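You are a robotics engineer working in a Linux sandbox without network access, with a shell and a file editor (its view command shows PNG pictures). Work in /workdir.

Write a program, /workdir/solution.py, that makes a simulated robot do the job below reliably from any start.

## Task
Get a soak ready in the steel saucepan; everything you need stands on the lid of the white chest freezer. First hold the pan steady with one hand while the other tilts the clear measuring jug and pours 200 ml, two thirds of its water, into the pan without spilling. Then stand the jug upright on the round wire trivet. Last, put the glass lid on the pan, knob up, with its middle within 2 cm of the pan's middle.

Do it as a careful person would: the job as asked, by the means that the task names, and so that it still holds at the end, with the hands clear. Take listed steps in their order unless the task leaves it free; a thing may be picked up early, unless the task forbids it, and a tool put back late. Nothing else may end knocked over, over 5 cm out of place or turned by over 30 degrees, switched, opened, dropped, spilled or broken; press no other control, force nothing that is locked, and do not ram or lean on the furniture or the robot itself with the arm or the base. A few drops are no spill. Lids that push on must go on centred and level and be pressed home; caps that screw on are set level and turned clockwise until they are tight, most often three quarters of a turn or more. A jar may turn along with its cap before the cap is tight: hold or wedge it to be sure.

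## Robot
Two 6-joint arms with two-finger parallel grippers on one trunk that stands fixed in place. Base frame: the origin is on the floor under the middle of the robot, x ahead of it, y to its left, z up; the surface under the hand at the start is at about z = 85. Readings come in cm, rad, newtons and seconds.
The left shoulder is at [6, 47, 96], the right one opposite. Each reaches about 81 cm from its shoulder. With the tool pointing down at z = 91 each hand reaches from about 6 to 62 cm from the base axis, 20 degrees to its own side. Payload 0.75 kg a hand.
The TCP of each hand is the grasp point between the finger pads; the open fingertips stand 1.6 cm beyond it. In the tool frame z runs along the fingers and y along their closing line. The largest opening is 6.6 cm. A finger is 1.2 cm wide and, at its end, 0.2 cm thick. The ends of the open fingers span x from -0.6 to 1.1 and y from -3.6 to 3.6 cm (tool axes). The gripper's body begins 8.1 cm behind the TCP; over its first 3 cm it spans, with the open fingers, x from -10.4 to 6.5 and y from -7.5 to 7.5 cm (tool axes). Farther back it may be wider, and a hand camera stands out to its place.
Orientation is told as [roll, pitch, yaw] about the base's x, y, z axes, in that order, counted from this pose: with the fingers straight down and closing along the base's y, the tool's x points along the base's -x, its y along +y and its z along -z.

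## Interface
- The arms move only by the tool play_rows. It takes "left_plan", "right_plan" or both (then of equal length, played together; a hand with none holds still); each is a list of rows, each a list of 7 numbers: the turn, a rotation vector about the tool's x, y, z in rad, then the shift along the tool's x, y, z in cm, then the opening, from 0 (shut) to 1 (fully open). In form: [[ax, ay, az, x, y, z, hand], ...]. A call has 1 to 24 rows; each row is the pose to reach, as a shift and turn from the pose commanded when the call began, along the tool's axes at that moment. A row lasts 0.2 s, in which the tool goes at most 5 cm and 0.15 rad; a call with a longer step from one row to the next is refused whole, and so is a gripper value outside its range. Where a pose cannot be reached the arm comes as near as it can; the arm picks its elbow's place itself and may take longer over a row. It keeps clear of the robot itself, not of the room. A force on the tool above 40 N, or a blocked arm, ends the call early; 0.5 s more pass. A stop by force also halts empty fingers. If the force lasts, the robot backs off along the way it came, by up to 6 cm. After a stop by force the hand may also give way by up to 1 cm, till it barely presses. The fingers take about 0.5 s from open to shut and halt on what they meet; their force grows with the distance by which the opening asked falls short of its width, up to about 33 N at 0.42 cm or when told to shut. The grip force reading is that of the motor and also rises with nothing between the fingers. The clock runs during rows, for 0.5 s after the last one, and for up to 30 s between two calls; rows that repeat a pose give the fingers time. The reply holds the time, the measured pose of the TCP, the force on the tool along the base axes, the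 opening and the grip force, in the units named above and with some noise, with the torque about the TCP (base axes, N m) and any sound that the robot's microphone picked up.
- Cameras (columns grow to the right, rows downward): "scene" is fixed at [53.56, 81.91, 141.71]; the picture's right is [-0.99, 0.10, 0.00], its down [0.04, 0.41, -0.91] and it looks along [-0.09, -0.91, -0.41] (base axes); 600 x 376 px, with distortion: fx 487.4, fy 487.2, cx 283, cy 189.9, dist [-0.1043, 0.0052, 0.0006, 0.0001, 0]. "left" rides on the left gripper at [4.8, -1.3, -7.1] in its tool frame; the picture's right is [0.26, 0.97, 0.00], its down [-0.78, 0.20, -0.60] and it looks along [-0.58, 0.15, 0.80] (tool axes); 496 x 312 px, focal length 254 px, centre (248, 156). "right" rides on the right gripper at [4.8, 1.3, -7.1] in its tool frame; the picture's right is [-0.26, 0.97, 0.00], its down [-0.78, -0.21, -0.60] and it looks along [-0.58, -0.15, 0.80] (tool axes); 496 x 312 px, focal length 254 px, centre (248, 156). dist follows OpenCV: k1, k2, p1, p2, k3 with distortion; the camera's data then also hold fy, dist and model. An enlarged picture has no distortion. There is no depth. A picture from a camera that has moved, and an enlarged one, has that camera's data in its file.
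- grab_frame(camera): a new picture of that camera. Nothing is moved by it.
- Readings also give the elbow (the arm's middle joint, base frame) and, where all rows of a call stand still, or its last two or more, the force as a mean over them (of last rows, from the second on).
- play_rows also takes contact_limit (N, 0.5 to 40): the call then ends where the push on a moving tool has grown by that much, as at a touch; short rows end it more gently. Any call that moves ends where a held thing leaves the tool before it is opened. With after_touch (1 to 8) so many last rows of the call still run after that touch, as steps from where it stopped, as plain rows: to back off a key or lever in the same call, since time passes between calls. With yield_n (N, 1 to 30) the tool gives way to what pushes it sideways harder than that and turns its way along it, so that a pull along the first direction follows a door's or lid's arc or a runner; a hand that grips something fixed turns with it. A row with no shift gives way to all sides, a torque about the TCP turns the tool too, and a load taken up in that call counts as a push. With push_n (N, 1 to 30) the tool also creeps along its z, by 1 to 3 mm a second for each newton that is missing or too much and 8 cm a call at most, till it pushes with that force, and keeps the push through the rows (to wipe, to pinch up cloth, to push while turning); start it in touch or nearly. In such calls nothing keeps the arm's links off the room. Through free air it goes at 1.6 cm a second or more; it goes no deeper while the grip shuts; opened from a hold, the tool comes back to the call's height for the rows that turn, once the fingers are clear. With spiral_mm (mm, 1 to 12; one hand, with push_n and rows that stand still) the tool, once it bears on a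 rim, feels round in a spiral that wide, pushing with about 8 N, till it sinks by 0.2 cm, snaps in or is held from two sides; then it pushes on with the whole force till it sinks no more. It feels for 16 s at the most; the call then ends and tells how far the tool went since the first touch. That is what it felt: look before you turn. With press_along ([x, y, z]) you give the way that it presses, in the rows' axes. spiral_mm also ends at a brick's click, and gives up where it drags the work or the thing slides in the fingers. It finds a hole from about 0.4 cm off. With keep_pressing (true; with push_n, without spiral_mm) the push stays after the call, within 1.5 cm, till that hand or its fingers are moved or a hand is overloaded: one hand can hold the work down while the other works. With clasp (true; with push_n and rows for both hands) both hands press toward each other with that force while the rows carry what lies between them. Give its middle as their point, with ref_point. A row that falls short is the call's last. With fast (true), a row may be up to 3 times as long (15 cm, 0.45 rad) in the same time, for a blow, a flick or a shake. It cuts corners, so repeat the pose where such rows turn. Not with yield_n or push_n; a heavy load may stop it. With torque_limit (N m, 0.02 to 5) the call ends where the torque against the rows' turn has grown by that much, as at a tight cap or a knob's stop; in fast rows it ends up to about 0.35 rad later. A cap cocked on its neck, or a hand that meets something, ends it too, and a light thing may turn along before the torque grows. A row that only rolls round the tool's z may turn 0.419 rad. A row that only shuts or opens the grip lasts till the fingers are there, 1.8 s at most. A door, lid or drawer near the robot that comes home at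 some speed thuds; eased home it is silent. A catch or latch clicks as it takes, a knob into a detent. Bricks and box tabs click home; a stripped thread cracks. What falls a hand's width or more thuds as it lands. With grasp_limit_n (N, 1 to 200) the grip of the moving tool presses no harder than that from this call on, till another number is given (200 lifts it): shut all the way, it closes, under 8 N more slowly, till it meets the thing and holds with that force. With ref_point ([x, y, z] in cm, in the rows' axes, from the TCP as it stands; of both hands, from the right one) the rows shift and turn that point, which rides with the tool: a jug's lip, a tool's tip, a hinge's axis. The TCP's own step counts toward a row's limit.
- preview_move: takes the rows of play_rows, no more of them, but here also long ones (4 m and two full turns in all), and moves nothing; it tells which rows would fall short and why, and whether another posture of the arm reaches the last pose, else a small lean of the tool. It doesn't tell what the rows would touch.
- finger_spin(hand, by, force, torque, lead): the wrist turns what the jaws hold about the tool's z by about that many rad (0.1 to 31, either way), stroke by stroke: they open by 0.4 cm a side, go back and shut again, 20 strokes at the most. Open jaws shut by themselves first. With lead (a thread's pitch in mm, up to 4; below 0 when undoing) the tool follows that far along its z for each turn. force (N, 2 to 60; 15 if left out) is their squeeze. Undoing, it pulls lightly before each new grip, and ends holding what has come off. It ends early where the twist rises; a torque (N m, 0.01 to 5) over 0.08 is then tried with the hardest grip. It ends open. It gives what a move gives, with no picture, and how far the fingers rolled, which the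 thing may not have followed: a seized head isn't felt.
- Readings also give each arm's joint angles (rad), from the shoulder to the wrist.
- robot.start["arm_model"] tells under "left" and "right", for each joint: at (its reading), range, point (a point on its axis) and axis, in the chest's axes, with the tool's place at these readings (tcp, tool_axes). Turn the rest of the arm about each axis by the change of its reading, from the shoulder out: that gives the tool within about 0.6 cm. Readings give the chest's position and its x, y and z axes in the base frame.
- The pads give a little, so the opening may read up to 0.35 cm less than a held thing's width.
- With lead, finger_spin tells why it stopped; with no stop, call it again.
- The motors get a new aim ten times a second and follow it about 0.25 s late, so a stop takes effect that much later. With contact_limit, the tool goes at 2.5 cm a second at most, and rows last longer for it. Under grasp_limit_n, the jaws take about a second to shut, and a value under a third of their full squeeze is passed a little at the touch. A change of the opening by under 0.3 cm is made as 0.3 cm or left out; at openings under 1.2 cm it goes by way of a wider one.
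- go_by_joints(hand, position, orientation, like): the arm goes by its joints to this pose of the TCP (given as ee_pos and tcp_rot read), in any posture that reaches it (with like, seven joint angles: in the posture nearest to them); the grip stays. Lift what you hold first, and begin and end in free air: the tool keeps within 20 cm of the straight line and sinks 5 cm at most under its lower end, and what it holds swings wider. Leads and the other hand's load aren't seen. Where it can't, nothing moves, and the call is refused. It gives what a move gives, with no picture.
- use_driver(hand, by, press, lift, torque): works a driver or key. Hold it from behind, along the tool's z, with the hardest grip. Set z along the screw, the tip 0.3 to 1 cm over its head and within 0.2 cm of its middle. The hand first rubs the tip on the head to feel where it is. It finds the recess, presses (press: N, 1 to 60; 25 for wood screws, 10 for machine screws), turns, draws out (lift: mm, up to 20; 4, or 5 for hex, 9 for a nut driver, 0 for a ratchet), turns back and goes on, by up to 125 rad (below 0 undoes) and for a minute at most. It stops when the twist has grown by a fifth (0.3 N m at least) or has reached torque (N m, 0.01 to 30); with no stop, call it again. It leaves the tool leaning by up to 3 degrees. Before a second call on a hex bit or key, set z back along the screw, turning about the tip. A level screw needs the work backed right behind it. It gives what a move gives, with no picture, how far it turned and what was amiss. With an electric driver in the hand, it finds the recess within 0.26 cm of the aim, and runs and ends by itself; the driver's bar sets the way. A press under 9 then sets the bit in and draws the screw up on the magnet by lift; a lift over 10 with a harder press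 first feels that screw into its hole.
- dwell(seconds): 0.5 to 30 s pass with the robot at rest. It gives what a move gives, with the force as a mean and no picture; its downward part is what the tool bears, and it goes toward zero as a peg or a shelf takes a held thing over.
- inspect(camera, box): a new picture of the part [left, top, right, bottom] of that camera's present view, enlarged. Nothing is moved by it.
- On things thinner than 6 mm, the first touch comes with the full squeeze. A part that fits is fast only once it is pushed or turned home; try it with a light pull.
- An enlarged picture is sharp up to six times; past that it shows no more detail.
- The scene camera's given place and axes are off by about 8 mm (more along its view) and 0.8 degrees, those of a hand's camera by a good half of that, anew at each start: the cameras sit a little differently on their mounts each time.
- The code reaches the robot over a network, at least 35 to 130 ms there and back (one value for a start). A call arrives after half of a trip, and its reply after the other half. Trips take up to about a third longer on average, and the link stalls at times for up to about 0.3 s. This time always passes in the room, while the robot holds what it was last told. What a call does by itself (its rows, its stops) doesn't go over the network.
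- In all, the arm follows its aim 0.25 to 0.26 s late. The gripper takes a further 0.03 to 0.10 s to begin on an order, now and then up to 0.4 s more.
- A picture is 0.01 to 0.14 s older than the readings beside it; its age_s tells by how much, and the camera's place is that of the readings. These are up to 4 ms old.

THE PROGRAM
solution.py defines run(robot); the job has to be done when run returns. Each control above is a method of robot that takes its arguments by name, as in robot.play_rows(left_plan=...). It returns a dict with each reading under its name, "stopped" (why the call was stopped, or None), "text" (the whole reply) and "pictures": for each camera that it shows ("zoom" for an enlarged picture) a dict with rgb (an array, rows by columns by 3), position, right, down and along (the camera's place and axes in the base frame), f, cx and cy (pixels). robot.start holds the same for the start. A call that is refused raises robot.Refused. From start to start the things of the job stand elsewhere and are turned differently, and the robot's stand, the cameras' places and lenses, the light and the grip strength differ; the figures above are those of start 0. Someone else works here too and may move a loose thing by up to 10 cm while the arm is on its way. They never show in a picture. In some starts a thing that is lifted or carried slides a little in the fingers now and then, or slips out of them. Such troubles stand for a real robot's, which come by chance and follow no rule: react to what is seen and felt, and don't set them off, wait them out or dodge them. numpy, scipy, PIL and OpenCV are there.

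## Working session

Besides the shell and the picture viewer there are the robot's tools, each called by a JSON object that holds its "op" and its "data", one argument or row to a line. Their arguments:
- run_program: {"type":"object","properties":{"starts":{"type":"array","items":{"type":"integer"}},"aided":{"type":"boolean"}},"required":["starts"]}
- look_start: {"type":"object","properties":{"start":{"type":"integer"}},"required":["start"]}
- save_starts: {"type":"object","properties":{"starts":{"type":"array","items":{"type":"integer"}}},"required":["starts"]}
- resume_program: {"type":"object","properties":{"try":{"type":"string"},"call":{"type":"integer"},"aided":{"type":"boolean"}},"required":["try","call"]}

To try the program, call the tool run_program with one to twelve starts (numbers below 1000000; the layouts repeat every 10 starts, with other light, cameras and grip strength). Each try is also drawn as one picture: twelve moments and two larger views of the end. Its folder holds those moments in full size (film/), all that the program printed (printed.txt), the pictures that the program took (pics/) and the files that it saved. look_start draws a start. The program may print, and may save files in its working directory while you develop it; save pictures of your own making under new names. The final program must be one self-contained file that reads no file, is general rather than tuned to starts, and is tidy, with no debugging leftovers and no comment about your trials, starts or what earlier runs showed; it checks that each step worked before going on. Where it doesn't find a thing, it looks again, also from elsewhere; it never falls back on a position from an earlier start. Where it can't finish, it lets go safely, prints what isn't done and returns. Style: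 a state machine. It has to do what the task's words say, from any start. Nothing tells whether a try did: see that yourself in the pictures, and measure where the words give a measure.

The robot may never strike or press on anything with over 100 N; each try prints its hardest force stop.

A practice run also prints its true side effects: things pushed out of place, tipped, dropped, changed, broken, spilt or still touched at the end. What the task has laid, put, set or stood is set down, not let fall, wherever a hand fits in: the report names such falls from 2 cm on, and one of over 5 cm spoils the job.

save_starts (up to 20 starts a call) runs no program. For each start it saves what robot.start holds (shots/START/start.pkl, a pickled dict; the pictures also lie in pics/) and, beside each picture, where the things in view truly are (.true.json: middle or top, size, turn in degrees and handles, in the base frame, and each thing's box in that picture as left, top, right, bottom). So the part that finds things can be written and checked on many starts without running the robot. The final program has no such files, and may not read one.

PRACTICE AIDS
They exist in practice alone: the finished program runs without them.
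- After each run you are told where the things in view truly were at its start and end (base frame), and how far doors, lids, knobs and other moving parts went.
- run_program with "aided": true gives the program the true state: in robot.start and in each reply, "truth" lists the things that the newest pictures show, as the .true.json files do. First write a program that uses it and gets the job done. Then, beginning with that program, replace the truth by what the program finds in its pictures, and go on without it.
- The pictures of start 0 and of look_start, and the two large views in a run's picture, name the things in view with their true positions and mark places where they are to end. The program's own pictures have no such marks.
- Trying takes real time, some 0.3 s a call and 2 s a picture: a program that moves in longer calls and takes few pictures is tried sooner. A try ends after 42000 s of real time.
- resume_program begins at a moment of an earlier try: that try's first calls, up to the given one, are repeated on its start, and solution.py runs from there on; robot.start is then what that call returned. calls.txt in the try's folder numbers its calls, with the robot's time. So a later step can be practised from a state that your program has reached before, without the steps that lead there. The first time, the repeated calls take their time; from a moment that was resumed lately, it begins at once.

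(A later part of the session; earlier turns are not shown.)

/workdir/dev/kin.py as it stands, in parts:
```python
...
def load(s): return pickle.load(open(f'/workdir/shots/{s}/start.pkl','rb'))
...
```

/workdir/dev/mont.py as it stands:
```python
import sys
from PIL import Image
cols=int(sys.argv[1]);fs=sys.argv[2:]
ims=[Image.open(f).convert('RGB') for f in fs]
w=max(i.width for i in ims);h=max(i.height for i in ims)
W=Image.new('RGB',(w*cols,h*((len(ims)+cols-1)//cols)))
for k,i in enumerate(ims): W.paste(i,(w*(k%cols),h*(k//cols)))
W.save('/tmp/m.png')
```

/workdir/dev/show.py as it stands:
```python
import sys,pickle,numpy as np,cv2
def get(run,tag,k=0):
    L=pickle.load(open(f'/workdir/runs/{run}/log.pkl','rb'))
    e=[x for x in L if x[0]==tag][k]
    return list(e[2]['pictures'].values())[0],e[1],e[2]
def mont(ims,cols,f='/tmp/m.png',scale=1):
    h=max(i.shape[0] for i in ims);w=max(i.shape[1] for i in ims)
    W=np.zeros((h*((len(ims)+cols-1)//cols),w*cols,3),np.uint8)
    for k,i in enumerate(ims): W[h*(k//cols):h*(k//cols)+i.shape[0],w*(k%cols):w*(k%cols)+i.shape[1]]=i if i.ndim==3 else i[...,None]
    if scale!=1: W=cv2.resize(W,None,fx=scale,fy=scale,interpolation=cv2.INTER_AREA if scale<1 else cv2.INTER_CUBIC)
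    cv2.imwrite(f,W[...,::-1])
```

{"op": "run_program", "data": {
  "starts": [3,5,8,9,17,18,16,12],
  "aided": true
}}

```text
start 3: the program crashed; ended at 88 s after 79 calls; force stops 0; side effects: none; picture: runs/007_start3/film.png
truly, at the start (base frame, cm): saucepan middle [38.7, 7.2, 89.9], turned 180.0 degrees; measuring jug middle [39.3, -19.7, 92.2], turned 158.0 degrees; wire trivet top [63.0, -15.0, 86.5], turned 145.0 degrees; saucepan lid middle [68.2, 14.4, 87.9], turned -103.0 degrees; chest freezer lid middle [53.8, 5.0, 82.2], turned to -0.0 degrees (shut 0.0, open 80.0)
truly, at the end (base frame, cm): saucepan middle [43.5, 5.2, 89.9], turned 179.0 degrees; measuring jug middle [40.8, -21.4, 92.2], turned -94.0 degrees; wire trivet top [63.0, -15.0, 86.5], turned 145.0 degrees; saucepan lid middle [51.8, 5.1, 96.5], turned -117.0 degrees; chest freezer lid middle [53.8, 5.0, 82.2], turned to -0.0 degrees (shut 0.0, open 80.0); wire trivet middle [63.0, -15.0, 85.7], turned 180.0 degrees
truly, parts that move: chest freezer lid turns from 0 (shut) to 80 (open) degrees: -0 at the start, -0 to -0 on the way, -0 at the end
pinch -119 0.28 0.28 0 [86.6, 101.2]
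turned [0.34 0.15 0.  ] 3 0
pan 0.0
lid 45 3.77 3.77 1 [ 0.2   0.41 -0.11]
over 3.75 3 [ 0.13  0.32 -0.25] [ 0.74  0.43  1.25  0.    0.67 -0.  ]
(np.float64(100.93), np.float64(4.7)) (np.float64(99.75), np.float64(4.3)) (np.float64(99.18), np.float64(7.9)) (np.float64(99.0), np.float64(13.2))
Traceback (most recent call last):
  File "solution.py", line 151, in run
    over(L,P+[0,0,10],30,h2,85*D);pic('done',L);o=T['saucepan lid'];out.append(('end',np.array(o['centre'])-panp()[0],o['tilt']))
    ~~~~^^^^^^^^^^^^^^^^^^^^^^^^^
  File "solution.py", line 101, in over
    h.jump(p,R)
    ~~~~~~^^^^^
  File "solution.py", line 72, in jump
    p=np.array(p,float);q=min(ik(s.side,p,R),key=lambda q:np.abs(q-(s.q if like is None else like)).sum())
                          ~~~^^^^^^^^^^^^^^^^^^^^^^^^^^^^^^^^^^^^^^^^^^^^^^^^^^^^^^^^^^^^^^^^^^^^^^^^^^^^^
ValueError: min() iterable argument is empty

start 5: the program ran to its end; ended at 97 s after 82 calls; force stops 0; side effects: none; picture: runs/007_start5/film.png
truly, at the start (base frame, cm): saucepan middle [38.7, 12.2, 89.9], turned 180.0 degrees; measuring jug middle [42.8, -8.1, 92.2], turned 92.0 degrees; wire trivet top [63.0, -10.0, 86.5], turned 145.0 degrees; saucepan lid middle [72.1, 22.9, 87.9], turned 86.0 degrees; chest freezer lid middle [53.8, 10.0, 82.2], turned to -0.0 degrees (shut 0.0, open 80.0)
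truly, at the end (base frame, cm): saucepan middle [38.8, 12.5, 89.9], turned 178.0 degrees; measuring jug middle [43.0, -11.3, 92.2], turned -81.0 degrees; wire trivet top [63.0, -10.0, 86.5], turned 145.0 degrees; saucepan lid middle [47.2, 12.1, 96.5], turned 66.0 degrees; chest freezer lid middle [53.8, 10.0, 82.2], turned to -0.0 degrees (shut 0.0, open 80.0); wire trivet middle [63.0, -10.0, 85.7], turned 180.0 degrees
truly, parts that move: chest freezer lid turns from 0 (shut) to 80 (open) degrees: -0 at the start, -0 to -0 on the way, -0 at the end
pinch -119 0.25 0.25 1 [86.7, 101.4]
turned [-0.06 -0.52  0.  ] 8 0
pan 2.09
lid 45 3.82 3.8 1 [0.19 0.84 0.09]
over 3.8 3 [ 0.21  0.6  -0.06] [ 0.7   0.13  1.67 -0.01  0.54  0.  ]
(np.float64(100.1), np.float64(4.8)) (np.float64(99.15), np.float64(6.5)) (np.float64(98.9), np.float64(9.8)) (np.float64(98.81), np.float64(16.5))
end [ 0.11 -0.11 11.5 ] 0

start 8: the program ran to its end; ended at 83 s after 81 calls; force stops 0; side effects: none; picture: runs/007_start8/film.png
truly, at the start (base frame, cm): saucepan middle [38.7, 12.2, 89.9], turned 180.0 degrees; measuring jug middle [37.4, -13.0, 92.2], turned 168.0 degrees; wire trivet top [63.0, -10.0, 86.5], turned 145.0 degrees; saucepan lid middle [69.0, 27.0, 87.9], turned 75.0 degrees; chest freezer lid middle [53.8, 10.0, 82.2], turned to -0.0 degrees (shut 0.0, open 80.0)
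truly, at the end (base frame, cm): saucepan middle [38.8, 12.4, 89.9], turned 178.0 degrees; measuring jug middle [38.8, -13.8, 92.2], turned -83.0 degrees; wire trivet top [63.0, -10.0, 86.5], turned 145.0 degrees; saucepan lid middle [47.2, 12.1, 96.5], turned 53.0 degrees; chest freezer lid middle [53.8, 10.0, 82.2], turned to -0.0 degrees (shut 0.0, open 80.0); wire trivet middle [63.0, -10.0, 85.7], turned 180.0 degrees
truly, parts that move: chest freezer lid turns from 0 (shut) to 80 (open) degrees: -0 at the start, -0 to -0 on the way, -0 at the end
pinch -119 0.33 0.31 2 [86.6, 101.6]
turned [-0.09  0.82  0.  ] 6 0
pan 2.13
lid 45 3.76 3.74 1 [ 0.02  0.58 -0.26]
over 3.74 3 [ 0.08  0.45 -0.31] [ 0.7   0.15  1.66  0.01  0.55 -0.02]
(np.float64(100.25), np.float64(4.6)) (np.float64(99.27), np.float64(6.3)) (np.float64(99.1), np.float64(11.2)) (np.float64(99.05), np.float64(19.0))
end [ 0.11 -0.01 11.5 ] 0

start 9: the program ran to its end; ended at 84 s after 81 calls; force stops 0; side effects: none; picture: runs/007_start9/film.png
truly, at the start (base frame, cm): saucepan middle [38.7, 7.2, 89.9], turned 180.0 degrees; measuring jug middle [39.5, -12.1, 92.2], turned -156.0 degrees; wire trivet top [63.0, -15.0, 86.5], turned 145.0 degrees; saucepan lid middle [69.4, 17.8, 87.9], turned -26.0 degrees; chest freezer lid middle [53.8, 5.0, 82.2], turned to -0.0 degrees (shut 0.0, open 80.0)
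truly, at the end (base frame, cm): saucepan middle [38.7, 7.1, 89.9], turned -179.0 degrees; measuring jug middle [41.0, -11.4, 92.2], turned -89.0 degrees; wire trivet top [63.0, -15.0, 86.5], turned 145.0 degrees; saucepan lid middle [64.8, 24.7, 87.9], turned -25.0 degrees; chest freezer lid middle [53.8, 5.0, 82.2], turned to -0.0 degrees (shut 0.0, open 80.0); wire trivet middle [63.0, -15.0, 85.7], turned 180.0 degrees
truly, parts that move: chest freezer lid turns from 0 (shut) to 80 (open) degrees: -0 at the start, -0 to -0 on the way, -0 at the end
pinch -119 0.29 0.29 2 [86.5, 101.6]
turned [0.24 1.5  0.  ] 0 0
pan 2.24
lid 45 0.0 0.0 0 [-3.71  6.49 -3.14]
over 0.0 0 [ 17.99  17.48 -14.25] [ 0.77  0.25  1.5   0.    0.59 -0.01]
(np.float64(100.74), np.float64(6.5)) (np.float64(99.46), np.float64(6.8)) (np.float64(98.16), np.float64(5.6)) (np.float64(96.96), np.float64(6.2))
end [17.8  17.46  2.9 ] 0

start 17: the program crashed; ended at 62 s after 60 calls; force stops 0; side effects: none; picture: runs/007_start17/film.png
truly, at the start (base frame, cm): saucepan middle [38.7, 12.3, 89.9], turned -180.0 degrees; measuring jug middle [41.1, -16.7, 92.2], turned -67.0 degrees; wire trivet top [63.0, -10.0, 86.5], turned 145.0 degrees; saucepan lid middle [70.0, 26.1, 87.9], turned -54.0 degrees; chest freezer lid middle [53.8, 10.0, 82.2], turned to -0.0 degrees (shut 0.0, open 80.0)
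truly, at the end (base frame, cm): saucepan middle [47.0, 14.8, 89.9], turned -180.0 degrees; measuring jug middle [41.1, -16.7, 92.2], turned -67.0 degrees; wire trivet top [63.0, -10.0, 86.5], turned 145.0 degrees; saucepan lid middle [55.4, 14.9, 96.6], turned -69.0 degrees; chest freezer lid middle [53.8, 10.0, 82.2], turned to -0.0 degrees (shut 0.0, open 80.0); wire trivet middle [63.0, -10.0, 85.7], turned 180.0 degrees
truly, parts that move: chest freezer lid turns from 0 (shut) to 80 (open) degrees: -0 at the start, -0 to -0 on the way, -0 at the end
pan 0.0
lid 45 3.79 3.78 1 [ 0.03  0.7  -0.14]
over 3.78 3 [ 0.06  0.54 -0.11] [ 0.58  0.3   1.43 -0.    0.61  0.  ]
(np.float64(100.63), np.float64(4.2)) (np.float64(99.34), np.float64(3.9)) (np.float64(99.01), np.float64(8.0)) (np.float64(98.96), np.float64(14.4))
Traceback (most recent call last):
  File "solution.py", line 151, in run
    over(L,P+[0,0,10],30,h2,85*D);pic('done',L);o=T['saucepan lid'];out.append(('end',np.array(o['centre'])-panp()[0],o['tilt']))
    ~~~~^^^^^^^^^^^^^^^^^^^^^^^^^
  File "solution.py", line 101, in over
    h.jump(p,R)
    ~~~~~~^^^^^
  File "solution.py", line 72, in jump
    p=np.array(p,float);q=min(ik(s.side,p,R),key=lambda q:np.abs(q-(s.q if like is None else like)).sum())
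                          ~~~^^^^^^^^^^^^^^^^^^^^^^^^^^^^^^^^^^^^^^^^^^^^^^^^^^^^^^^^^^^^^^^^^^^^^^^^^^^^^
ValueError: min() iterable argument is empty

start 18: the program crashed; ended at 87 s after 79 calls; force stops 0; side effects: none; picture: runs/007_start18/film.png
truly, at the start (base frame, cm): saucepan middle [38.7, 12.3, 89.9], turned -180.0 degrees; measuring jug middle [37.4, -13.0, 92.2], turned 168.0 degrees; wire trivet top [63.0, -10.0, 86.5], turned 145.0 degrees; saucepan lid middle [69.0, 27.0, 87.9], turned 75.0 degrees; chest freezer lid middle [53.8, 10.0, 82.2], turned to -0.0 degrees (shut 0.0, open 80.0)
truly, at the end (base frame, cm): saucepan middle [46.4, 14.0, 89.9], turned -180.0 degrees; measuring jug middle [39.1, -14.0, 92.2], turned -83.0 degrees; wire trivet top [63.0, -10.0, 86.5], turned 145.0 degrees; saucepan lid middle [54.8, 14.0, 96.5], turned 59.0 degrees; chest freezer lid middle [53.8, 10.0, 82.2], turned to -0.0 degrees (shut 0.0, open 80.0); wire trivet middle [63.0, -10.0, 85.7], turned 180.0 degrees
truly, parts that move: chest freezer lid turns from 0 (shut) to 80 (open) degrees: -0 at the start, -0 to -0 on the way, -0 at the end
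pinch -119 0.4 0.37 0 [86.9, 101.6]
turned [0.21 0.62 0.  ] 6 0
pan 0.0
lid 45 3.76 3.76 2 [ 0.09  0.52 -0.1 ]
over 3.76 3 [ 0.16  0.49 -0.13] [ 0.59  0.3   1.43  0.01  0.61 -0.01]
(np.float64(100.76), np.float64(4.2)) (np.float64(99.51), np.float64(4.6)) (np.float64(98.99), np.float64(8.4)) (np.float64(98.96), np.float64(15.7))
Traceback (most recent call last):
  File "solution.py", line 151, in run
    over(L,P+[0,0,10],30,h2,85*D);pic('done',L);o=T['saucepan lid'];out.append(('end',np.array(o['centre'])-panp()[0],o['tilt']))
    ~~~~^^^^^^^^^^^^^^^^^^^^^^^^^
  File "solution.py", line 101, in over
    h.jump(p,R)
    ~~~~~~^^^^^
  File "solution.py", line 72, in jump
    p=np.array(p,float);q=min(ik(s.side,p,R),key=lambda q:np.abs(q-(s.q if like is None else like)).sum())
                          ~~~^^^^^^^^^^^^^^^^^^^^^^^^^^^^^^^^^^^^^^^^^^^^^^^^^^^^^^^^^^^^^^^^^^^^^^^^^^^^^
ValueError: min() iterable argument is empty

start 16: the program crashed; ended at 60 s after 59 calls; force stops 2, the hardest at 40 N; side effects: saucepan was pushed out of place; saucepan lid was dropped, not set down; saucepan lid was let fall 9 cm into its place; picture: runs/007_start16/film.png
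truly, at the start (base frame, cm): saucepan middle [38.7, 2.2, 89.9], turned 180.0 degrees; measuring jug middle [37.6, -20.7, 92.2], turned -106.0 degrees; wire trivet top [63.0, -20.0, 86.5], turned 145.0 degrees; saucepan lid middle [70.4, 11.5, 87.9], turned -55.0 degrees; chest freezer lid middle [53.8, 0.0, 82.2], turned to -0.0 degrees (shut 0.0, open 80.0); wire trivet middle [63.0, -20.0, 85.7], turned 180.0 degrees
truly, at the end (base frame, cm): saucepan middle [24.7, -0.8, 89.9], turned 152.0 degrees; measuring jug middle [37.6, -20.7, 92.2], turned -106.0 degrees; wire trivet top [63.0, -20.0, 86.5], turned 145.0 degrees; saucepan lid middle [50.0, -0.8, 87.9], turned -70.0 degrees; chest freezer lid middle [53.8, 0.0, 82.2], turned to -0.0 degrees (shut 0.0, open 80.0); wire trivet middle [63.0, -20.0, 85.7], turned 180.0 degrees
truly, parts that move: chest freezer lid turns from 0 (shut) to 80 (open) degrees: -0 at the start, -0 to -0 on the way, -0 at the end
STOP stopped in row 5 (left hand): the force on the tool passed its limit at 40 N (the readings are from after the stop); the commanded pose is now the measured one
STOP stopped in row 3 (left hand): the force on the tool passed its limit at 40 N (the readings are from after the stop); the commanded pose is now the measured one
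pan 2.1
lid 38 3.99 3.99 1 [-0.06  0.24 -0.01]
over 3.96 0 [ 0.01  0.16 -0.2 ] [ 0.52  0.87  0.91  0.01  0.59 -0.02]
(np.float64(100.9), np.float64(-1.2)) (np.float64(100.59), np.float64(1.0)) (np.float64(100.13), np.float64(3.7)) (np.float64(99.3), np.float64(5.0))
Traceback (most recent call last):
  File "solution.py", line 151, in run
    over(L,P+[0,0,10],30,h2,85*D);pic('done',L);o=T['saucepan lid'];out.append(('end',np.array(o['centre'])-panp()[0],o['tilt']))
    ~~~~^^^^^^^^^^^^^^^^^^^^^^^^^
  File "solution.py", line 101, in over
    h.jump(p,R)
    ~~~~~~^^^^^
  File "solution.py", line 72, in jump
    p=np.array(p,float);q=min(ik(s.side,p,R),key=lambda q:np.abs(q-(s.q if like is None else like)).sum())
                          ~~~^^^^^^^^^^^^^^^^^^^^^^^^^^^^^^^^^^^^^^^^^^^^^^^^^^^^^^^^^^^^^^^^^^^^^^^^^^^^^
ValueError: min() iterable argument is empty

start 12: the program ran to its end; ended at 65 s after 63 calls; force stops 0; side effects: none; picture: runs/007_start12/film.png
truly, at the start (base frame, cm): saucepan middle [38.7, 7.2, 89.9], turned 180.0 degrees; measuring jug middle [36.9, -12.6, 92.2], turned -99.0 degrees; wire trivet top [63.0, -15.0, 86.5], turned 145.0 degrees; saucepan lid middle [71.9, 20.4, 87.9], turned -110.0 degrees; chest freezer lid middle [53.8, 5.0, 82.2], turned to -0.0 degrees (shut 0.0, open 80.0)
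truly, at the end (base frame, cm): saucepan middle [38.7, 7.6, 89.9], turned 178.0 degrees; measuring jug middle [36.9, -12.6, 92.2], turned -99.0 degrees; wire trivet top [63.0, -15.0, 86.5], turned 145.0 degrees; saucepan lid middle [66.3, 24.7, 87.9], turned -109.0 degrees; chest freezer lid middle [53.8, 5.0, 82.2], turned to -0.0 degrees (shut 0.0, open 80.0)
truly, parts that move: chest freezer lid turns from 0 (shut) to 80 (open) degrees: -0 at the start, -0 to -0 on the way, -0 at the end
pan 2.24
lid 45 0.0 0.0 0 [-4.67  3.95 -3.1 ]
over 0.0 0 [ 19.49  17.35 -14.29] [ 0.77  0.24  1.51 -0.    0.58  0.  ]
(np.float64(100.72), np.float64(8.1)) (np.float64(99.47), np.float64(6.5)) (np.float64(98.24), np.float64(6.6)) (np.float64(97.11), np.float64(7.8))
end [19.31 17.39  2.9 ] 0
```

```bash
cd /workdir; python3 - <<'E'
import sys; sys.path.insert(0,'/workdir/dev')
from show import *
for s in(3,17,18,16,9,12):
    L=pickle.load(open(f'/workdir/runs/007_start{s}/log.pkl','rb'));prev=None
    for i,(t,r0,r,T) in enumerate(L):
        cur={n:np.array(T[n]['centre']) for n in('saucepan','saucepan lid')}
        if prev and t in('prepan','prelid','heldpan','toplid','zlidin'):
            for n in cur:
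                if np.linalg.norm(cur[n]-prev[n])>1: print(s,L[i-1][0],L[i-1][1]['left_ee_pos'],'->',t,r0['left_ee_pos'],n,(cur[n]-prev[n]).round(1),T[n]['yaw'])
        prev=cur
ims=[get('007_start16','prepan',k)[0]['rgb'] for k in range(3)]+[get('007_start5',t,k)[0]['rgb'] for t,k in(('toppan',0),('prepan',0),('prepan',2),('topjug',0),('prepinch',0),('pinched',0),('pre',0),('pre',1),('toplid',0),('prelid',0),('prelid',1),('prelid',2),('overpan',0))]
mont(ims,4,scale=.9)
E
```

```text
3 prepan [19.02, 7.01, 103.55] -> prepan [22.49, 7.39, 99.3] saucepan [ 4.7 -2.2  0. ] -180.0
17 prepan [18.98, 12.14, 103.9] -> prepan [22.61, 12.37, 98.99] saucepan [8.1 2.6 0. ] -180.0
18 prepan [19.05, 12.11, 103.81] -> prepan [22.46, 12.44, 99.35] saucepan [7.6 1.8 0. ] -180.0
9 prelid [60.4, 22.11, 103.93] -> prelid [65.66, 19.37, 94.6] saucepan lid [-4.6  6.9  0. ] -25.0
12 prelid [62.7, 24.26, 103.77] -> prelid [67.95, 21.92, 94.58] saucepan lid [-5.3  4.2  0. ] -109.0
```

View /tmp/m.png

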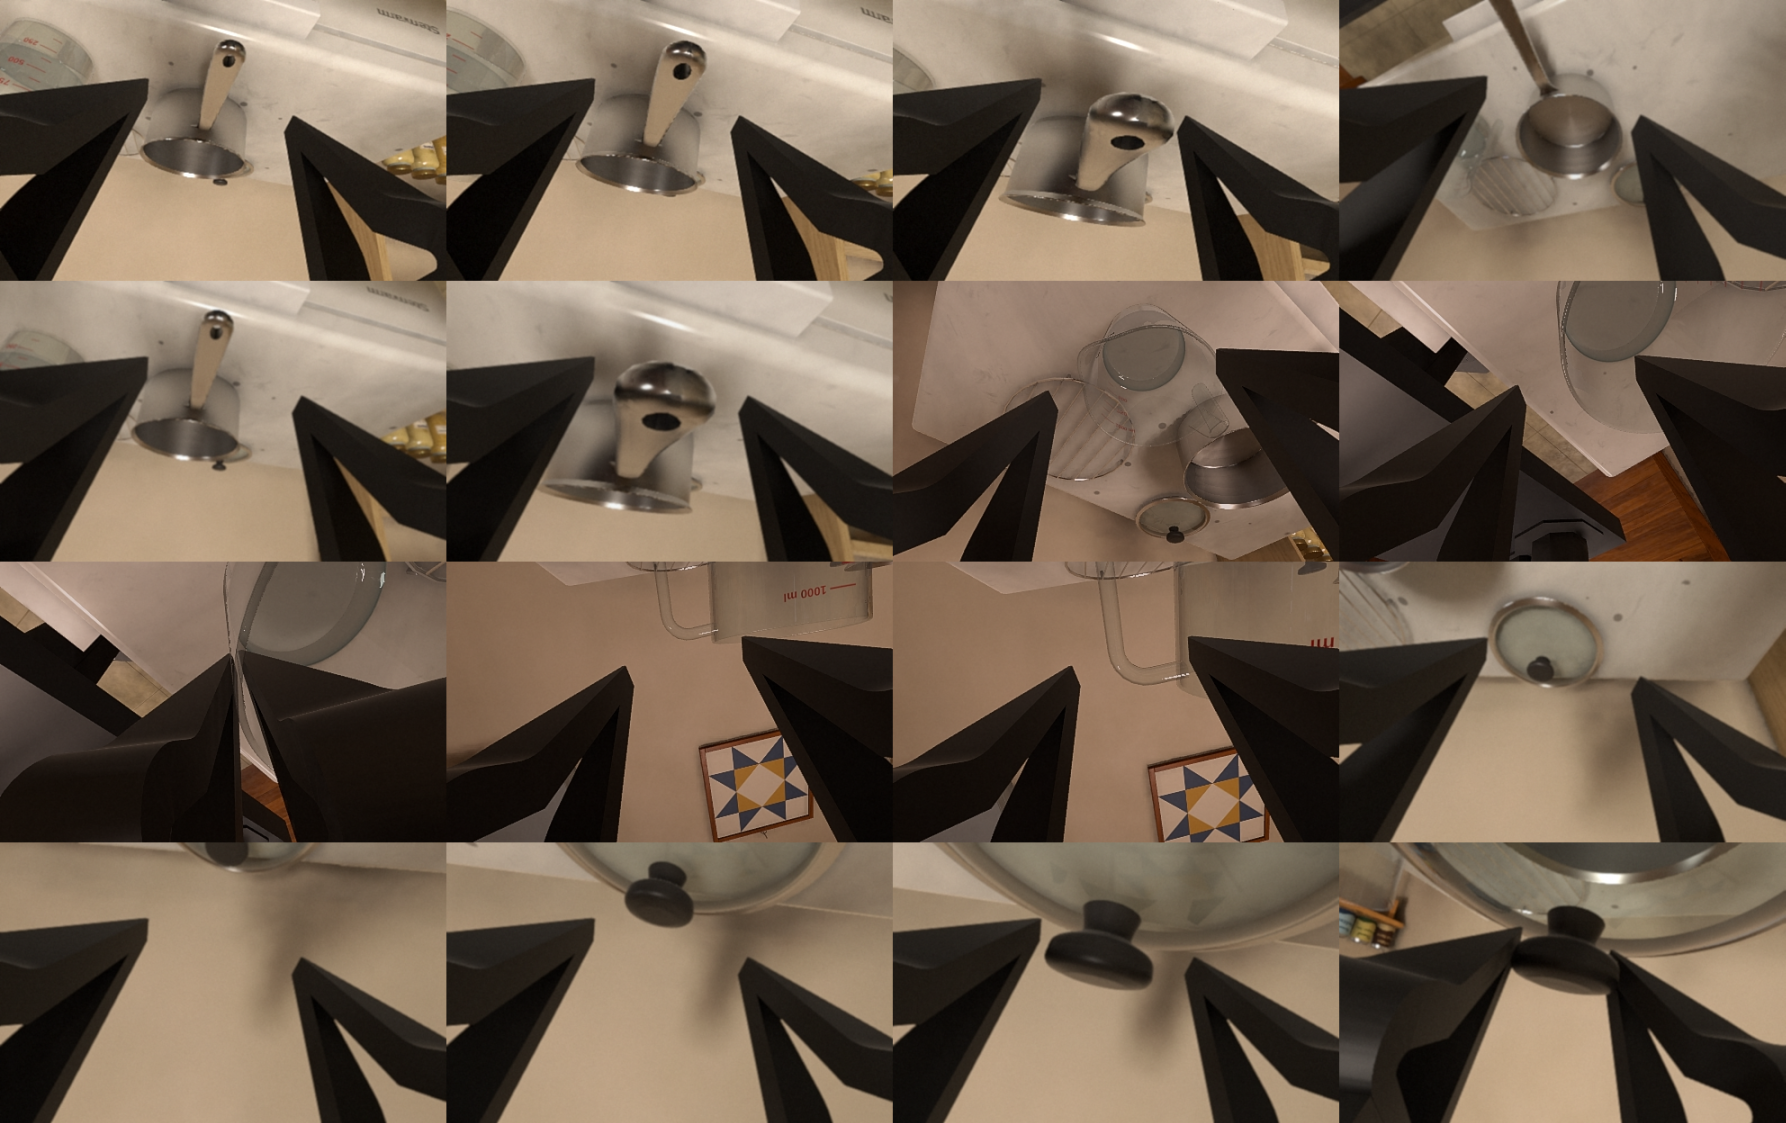

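```bash
cd /workdir; grep -n -i "stop\|force" runs/007_start16/calls.txt | head -5; sed -n '24,46p' runs/007_start16/calls.txt | cut -c1-60 | tr '\n' ';'; ls runs/007_start16/film | tr '\n' ' '; python3 - <<'E'
import sys; sys.path.insert(0,'/workdir/dev')
from show import *
L=pickle.load(open(f'/workdir/runs/007_start16/log.pkl','rb'))
for t,r0,r,T in L[11:]: print(t,r['clock'] if 'clock' in r else r0['clock'],r0['left_ee_pos'],r0['left_joint angles'],T['saucepan']['centre'])
E
python3 dev/mont.py 3 $(ls runs/007_start16/film/*.png | sed -n '6,11p')
```

```text
24 18.2 s grab_frame;25 19.4 s play_rows;26 20.2 s play_rows;27 20.2 s grab_frame;28 24.2 s play_rows;29 24.2 s grab_frame;30 26.4 s play_rows;31 28.6 s play_rows;32 30.3 s go_by_joints;33 30.4 s grab_frame;34 32.3 s go_by_joints;35 32.3 s grab_frame;36 33.9 s play_rows;37 34.7 s play_rows;38 34.7 s grab_frame;39 36.5 s play_rows;40 37.2 s play_rows;41 37.3 s grab_frame;42 37.4 s inspect;43 39.5 s play_rows;44 41.1 s play_rows;45 42.6 s play_rows;46 42.7 s grab_frame;00_0s.png 01_5s.png 02_10s.png 03_16s.png 04_24s.png 05_30s.png 06_36s.png 07_43s.png 08_49s.png 09_54s.png 10_60s.png 11_60s.png prepan 20.2 [25.71, 2.45, 93.5] [1.358, 0.412, 0.0, 1.51, -0.564, 1.164, 1.573] [38.7, 2.2, 89.9]
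heldpan 24.2 [25.7, 2.44, 93.3] [1.36, 0.417, 0.0, 1.51, -0.567, 1.166, 1.571] [38.7, 2.2, 89.9]
toplid 30.3 [54.97, 21.33, 107.37] [0.482, 0.508, 0.0, 0.827, 0.005, 1.484, -0.019] [38.7, 2.2, 89.9]
prelid 32.3 [61.03, 16.92, 100.04] [0.501, 0.454, 0.0, 1.36, 0.002, 0.473, 0.0] [38.7, 2.2, 89.9]
prelid 34.7 [66.31, 13.71, 94.1] [0.504, 0.721, 0.0, 1.131, 0.002, 0.379, -0.003] [38.7, 2.2, 89.9]
prelid 37.2 [70.46, 11.4, 90.35] [0.504, 0.988, 0.0, 0.744, 0.0, 0.506, -0.002] [38.7, 2.2, 89.9]
zlidin 13.2 [30.06, 9.66, 116.56] [1.012, 0.428, 0.0, 0.595, -0.037, 2.07, 0.382] [38.7, 2.2, 89.9]
heldlid 42.6 [69.46, 11.96, 92.51] [0.504, 0.911, 0.0, 0.808, 0.002, 0.538, -0.01] [38.7, 2.2, 89.9]
overpan 45.3 [66.69, 11.94, 90.5] [0.522, 0.866, 0.0, 0.911, 0.007, 0.586, -0.017] [38.7, 2.2, 89.9]
zoverpan 13.2 [30.06, 9.66, 116.56] [1.012, 0.428, 0.0, 0.595, -0.037, 2.07, 0.382] [38.7, 2.2, 89.9]
zdone 13.2 [30.06, 9.66, 116.56] [1.012, 0.428, 0.0, 0.595, -0.037, 2.07, 0.382] [24.7, -0.8, 89.9]
```

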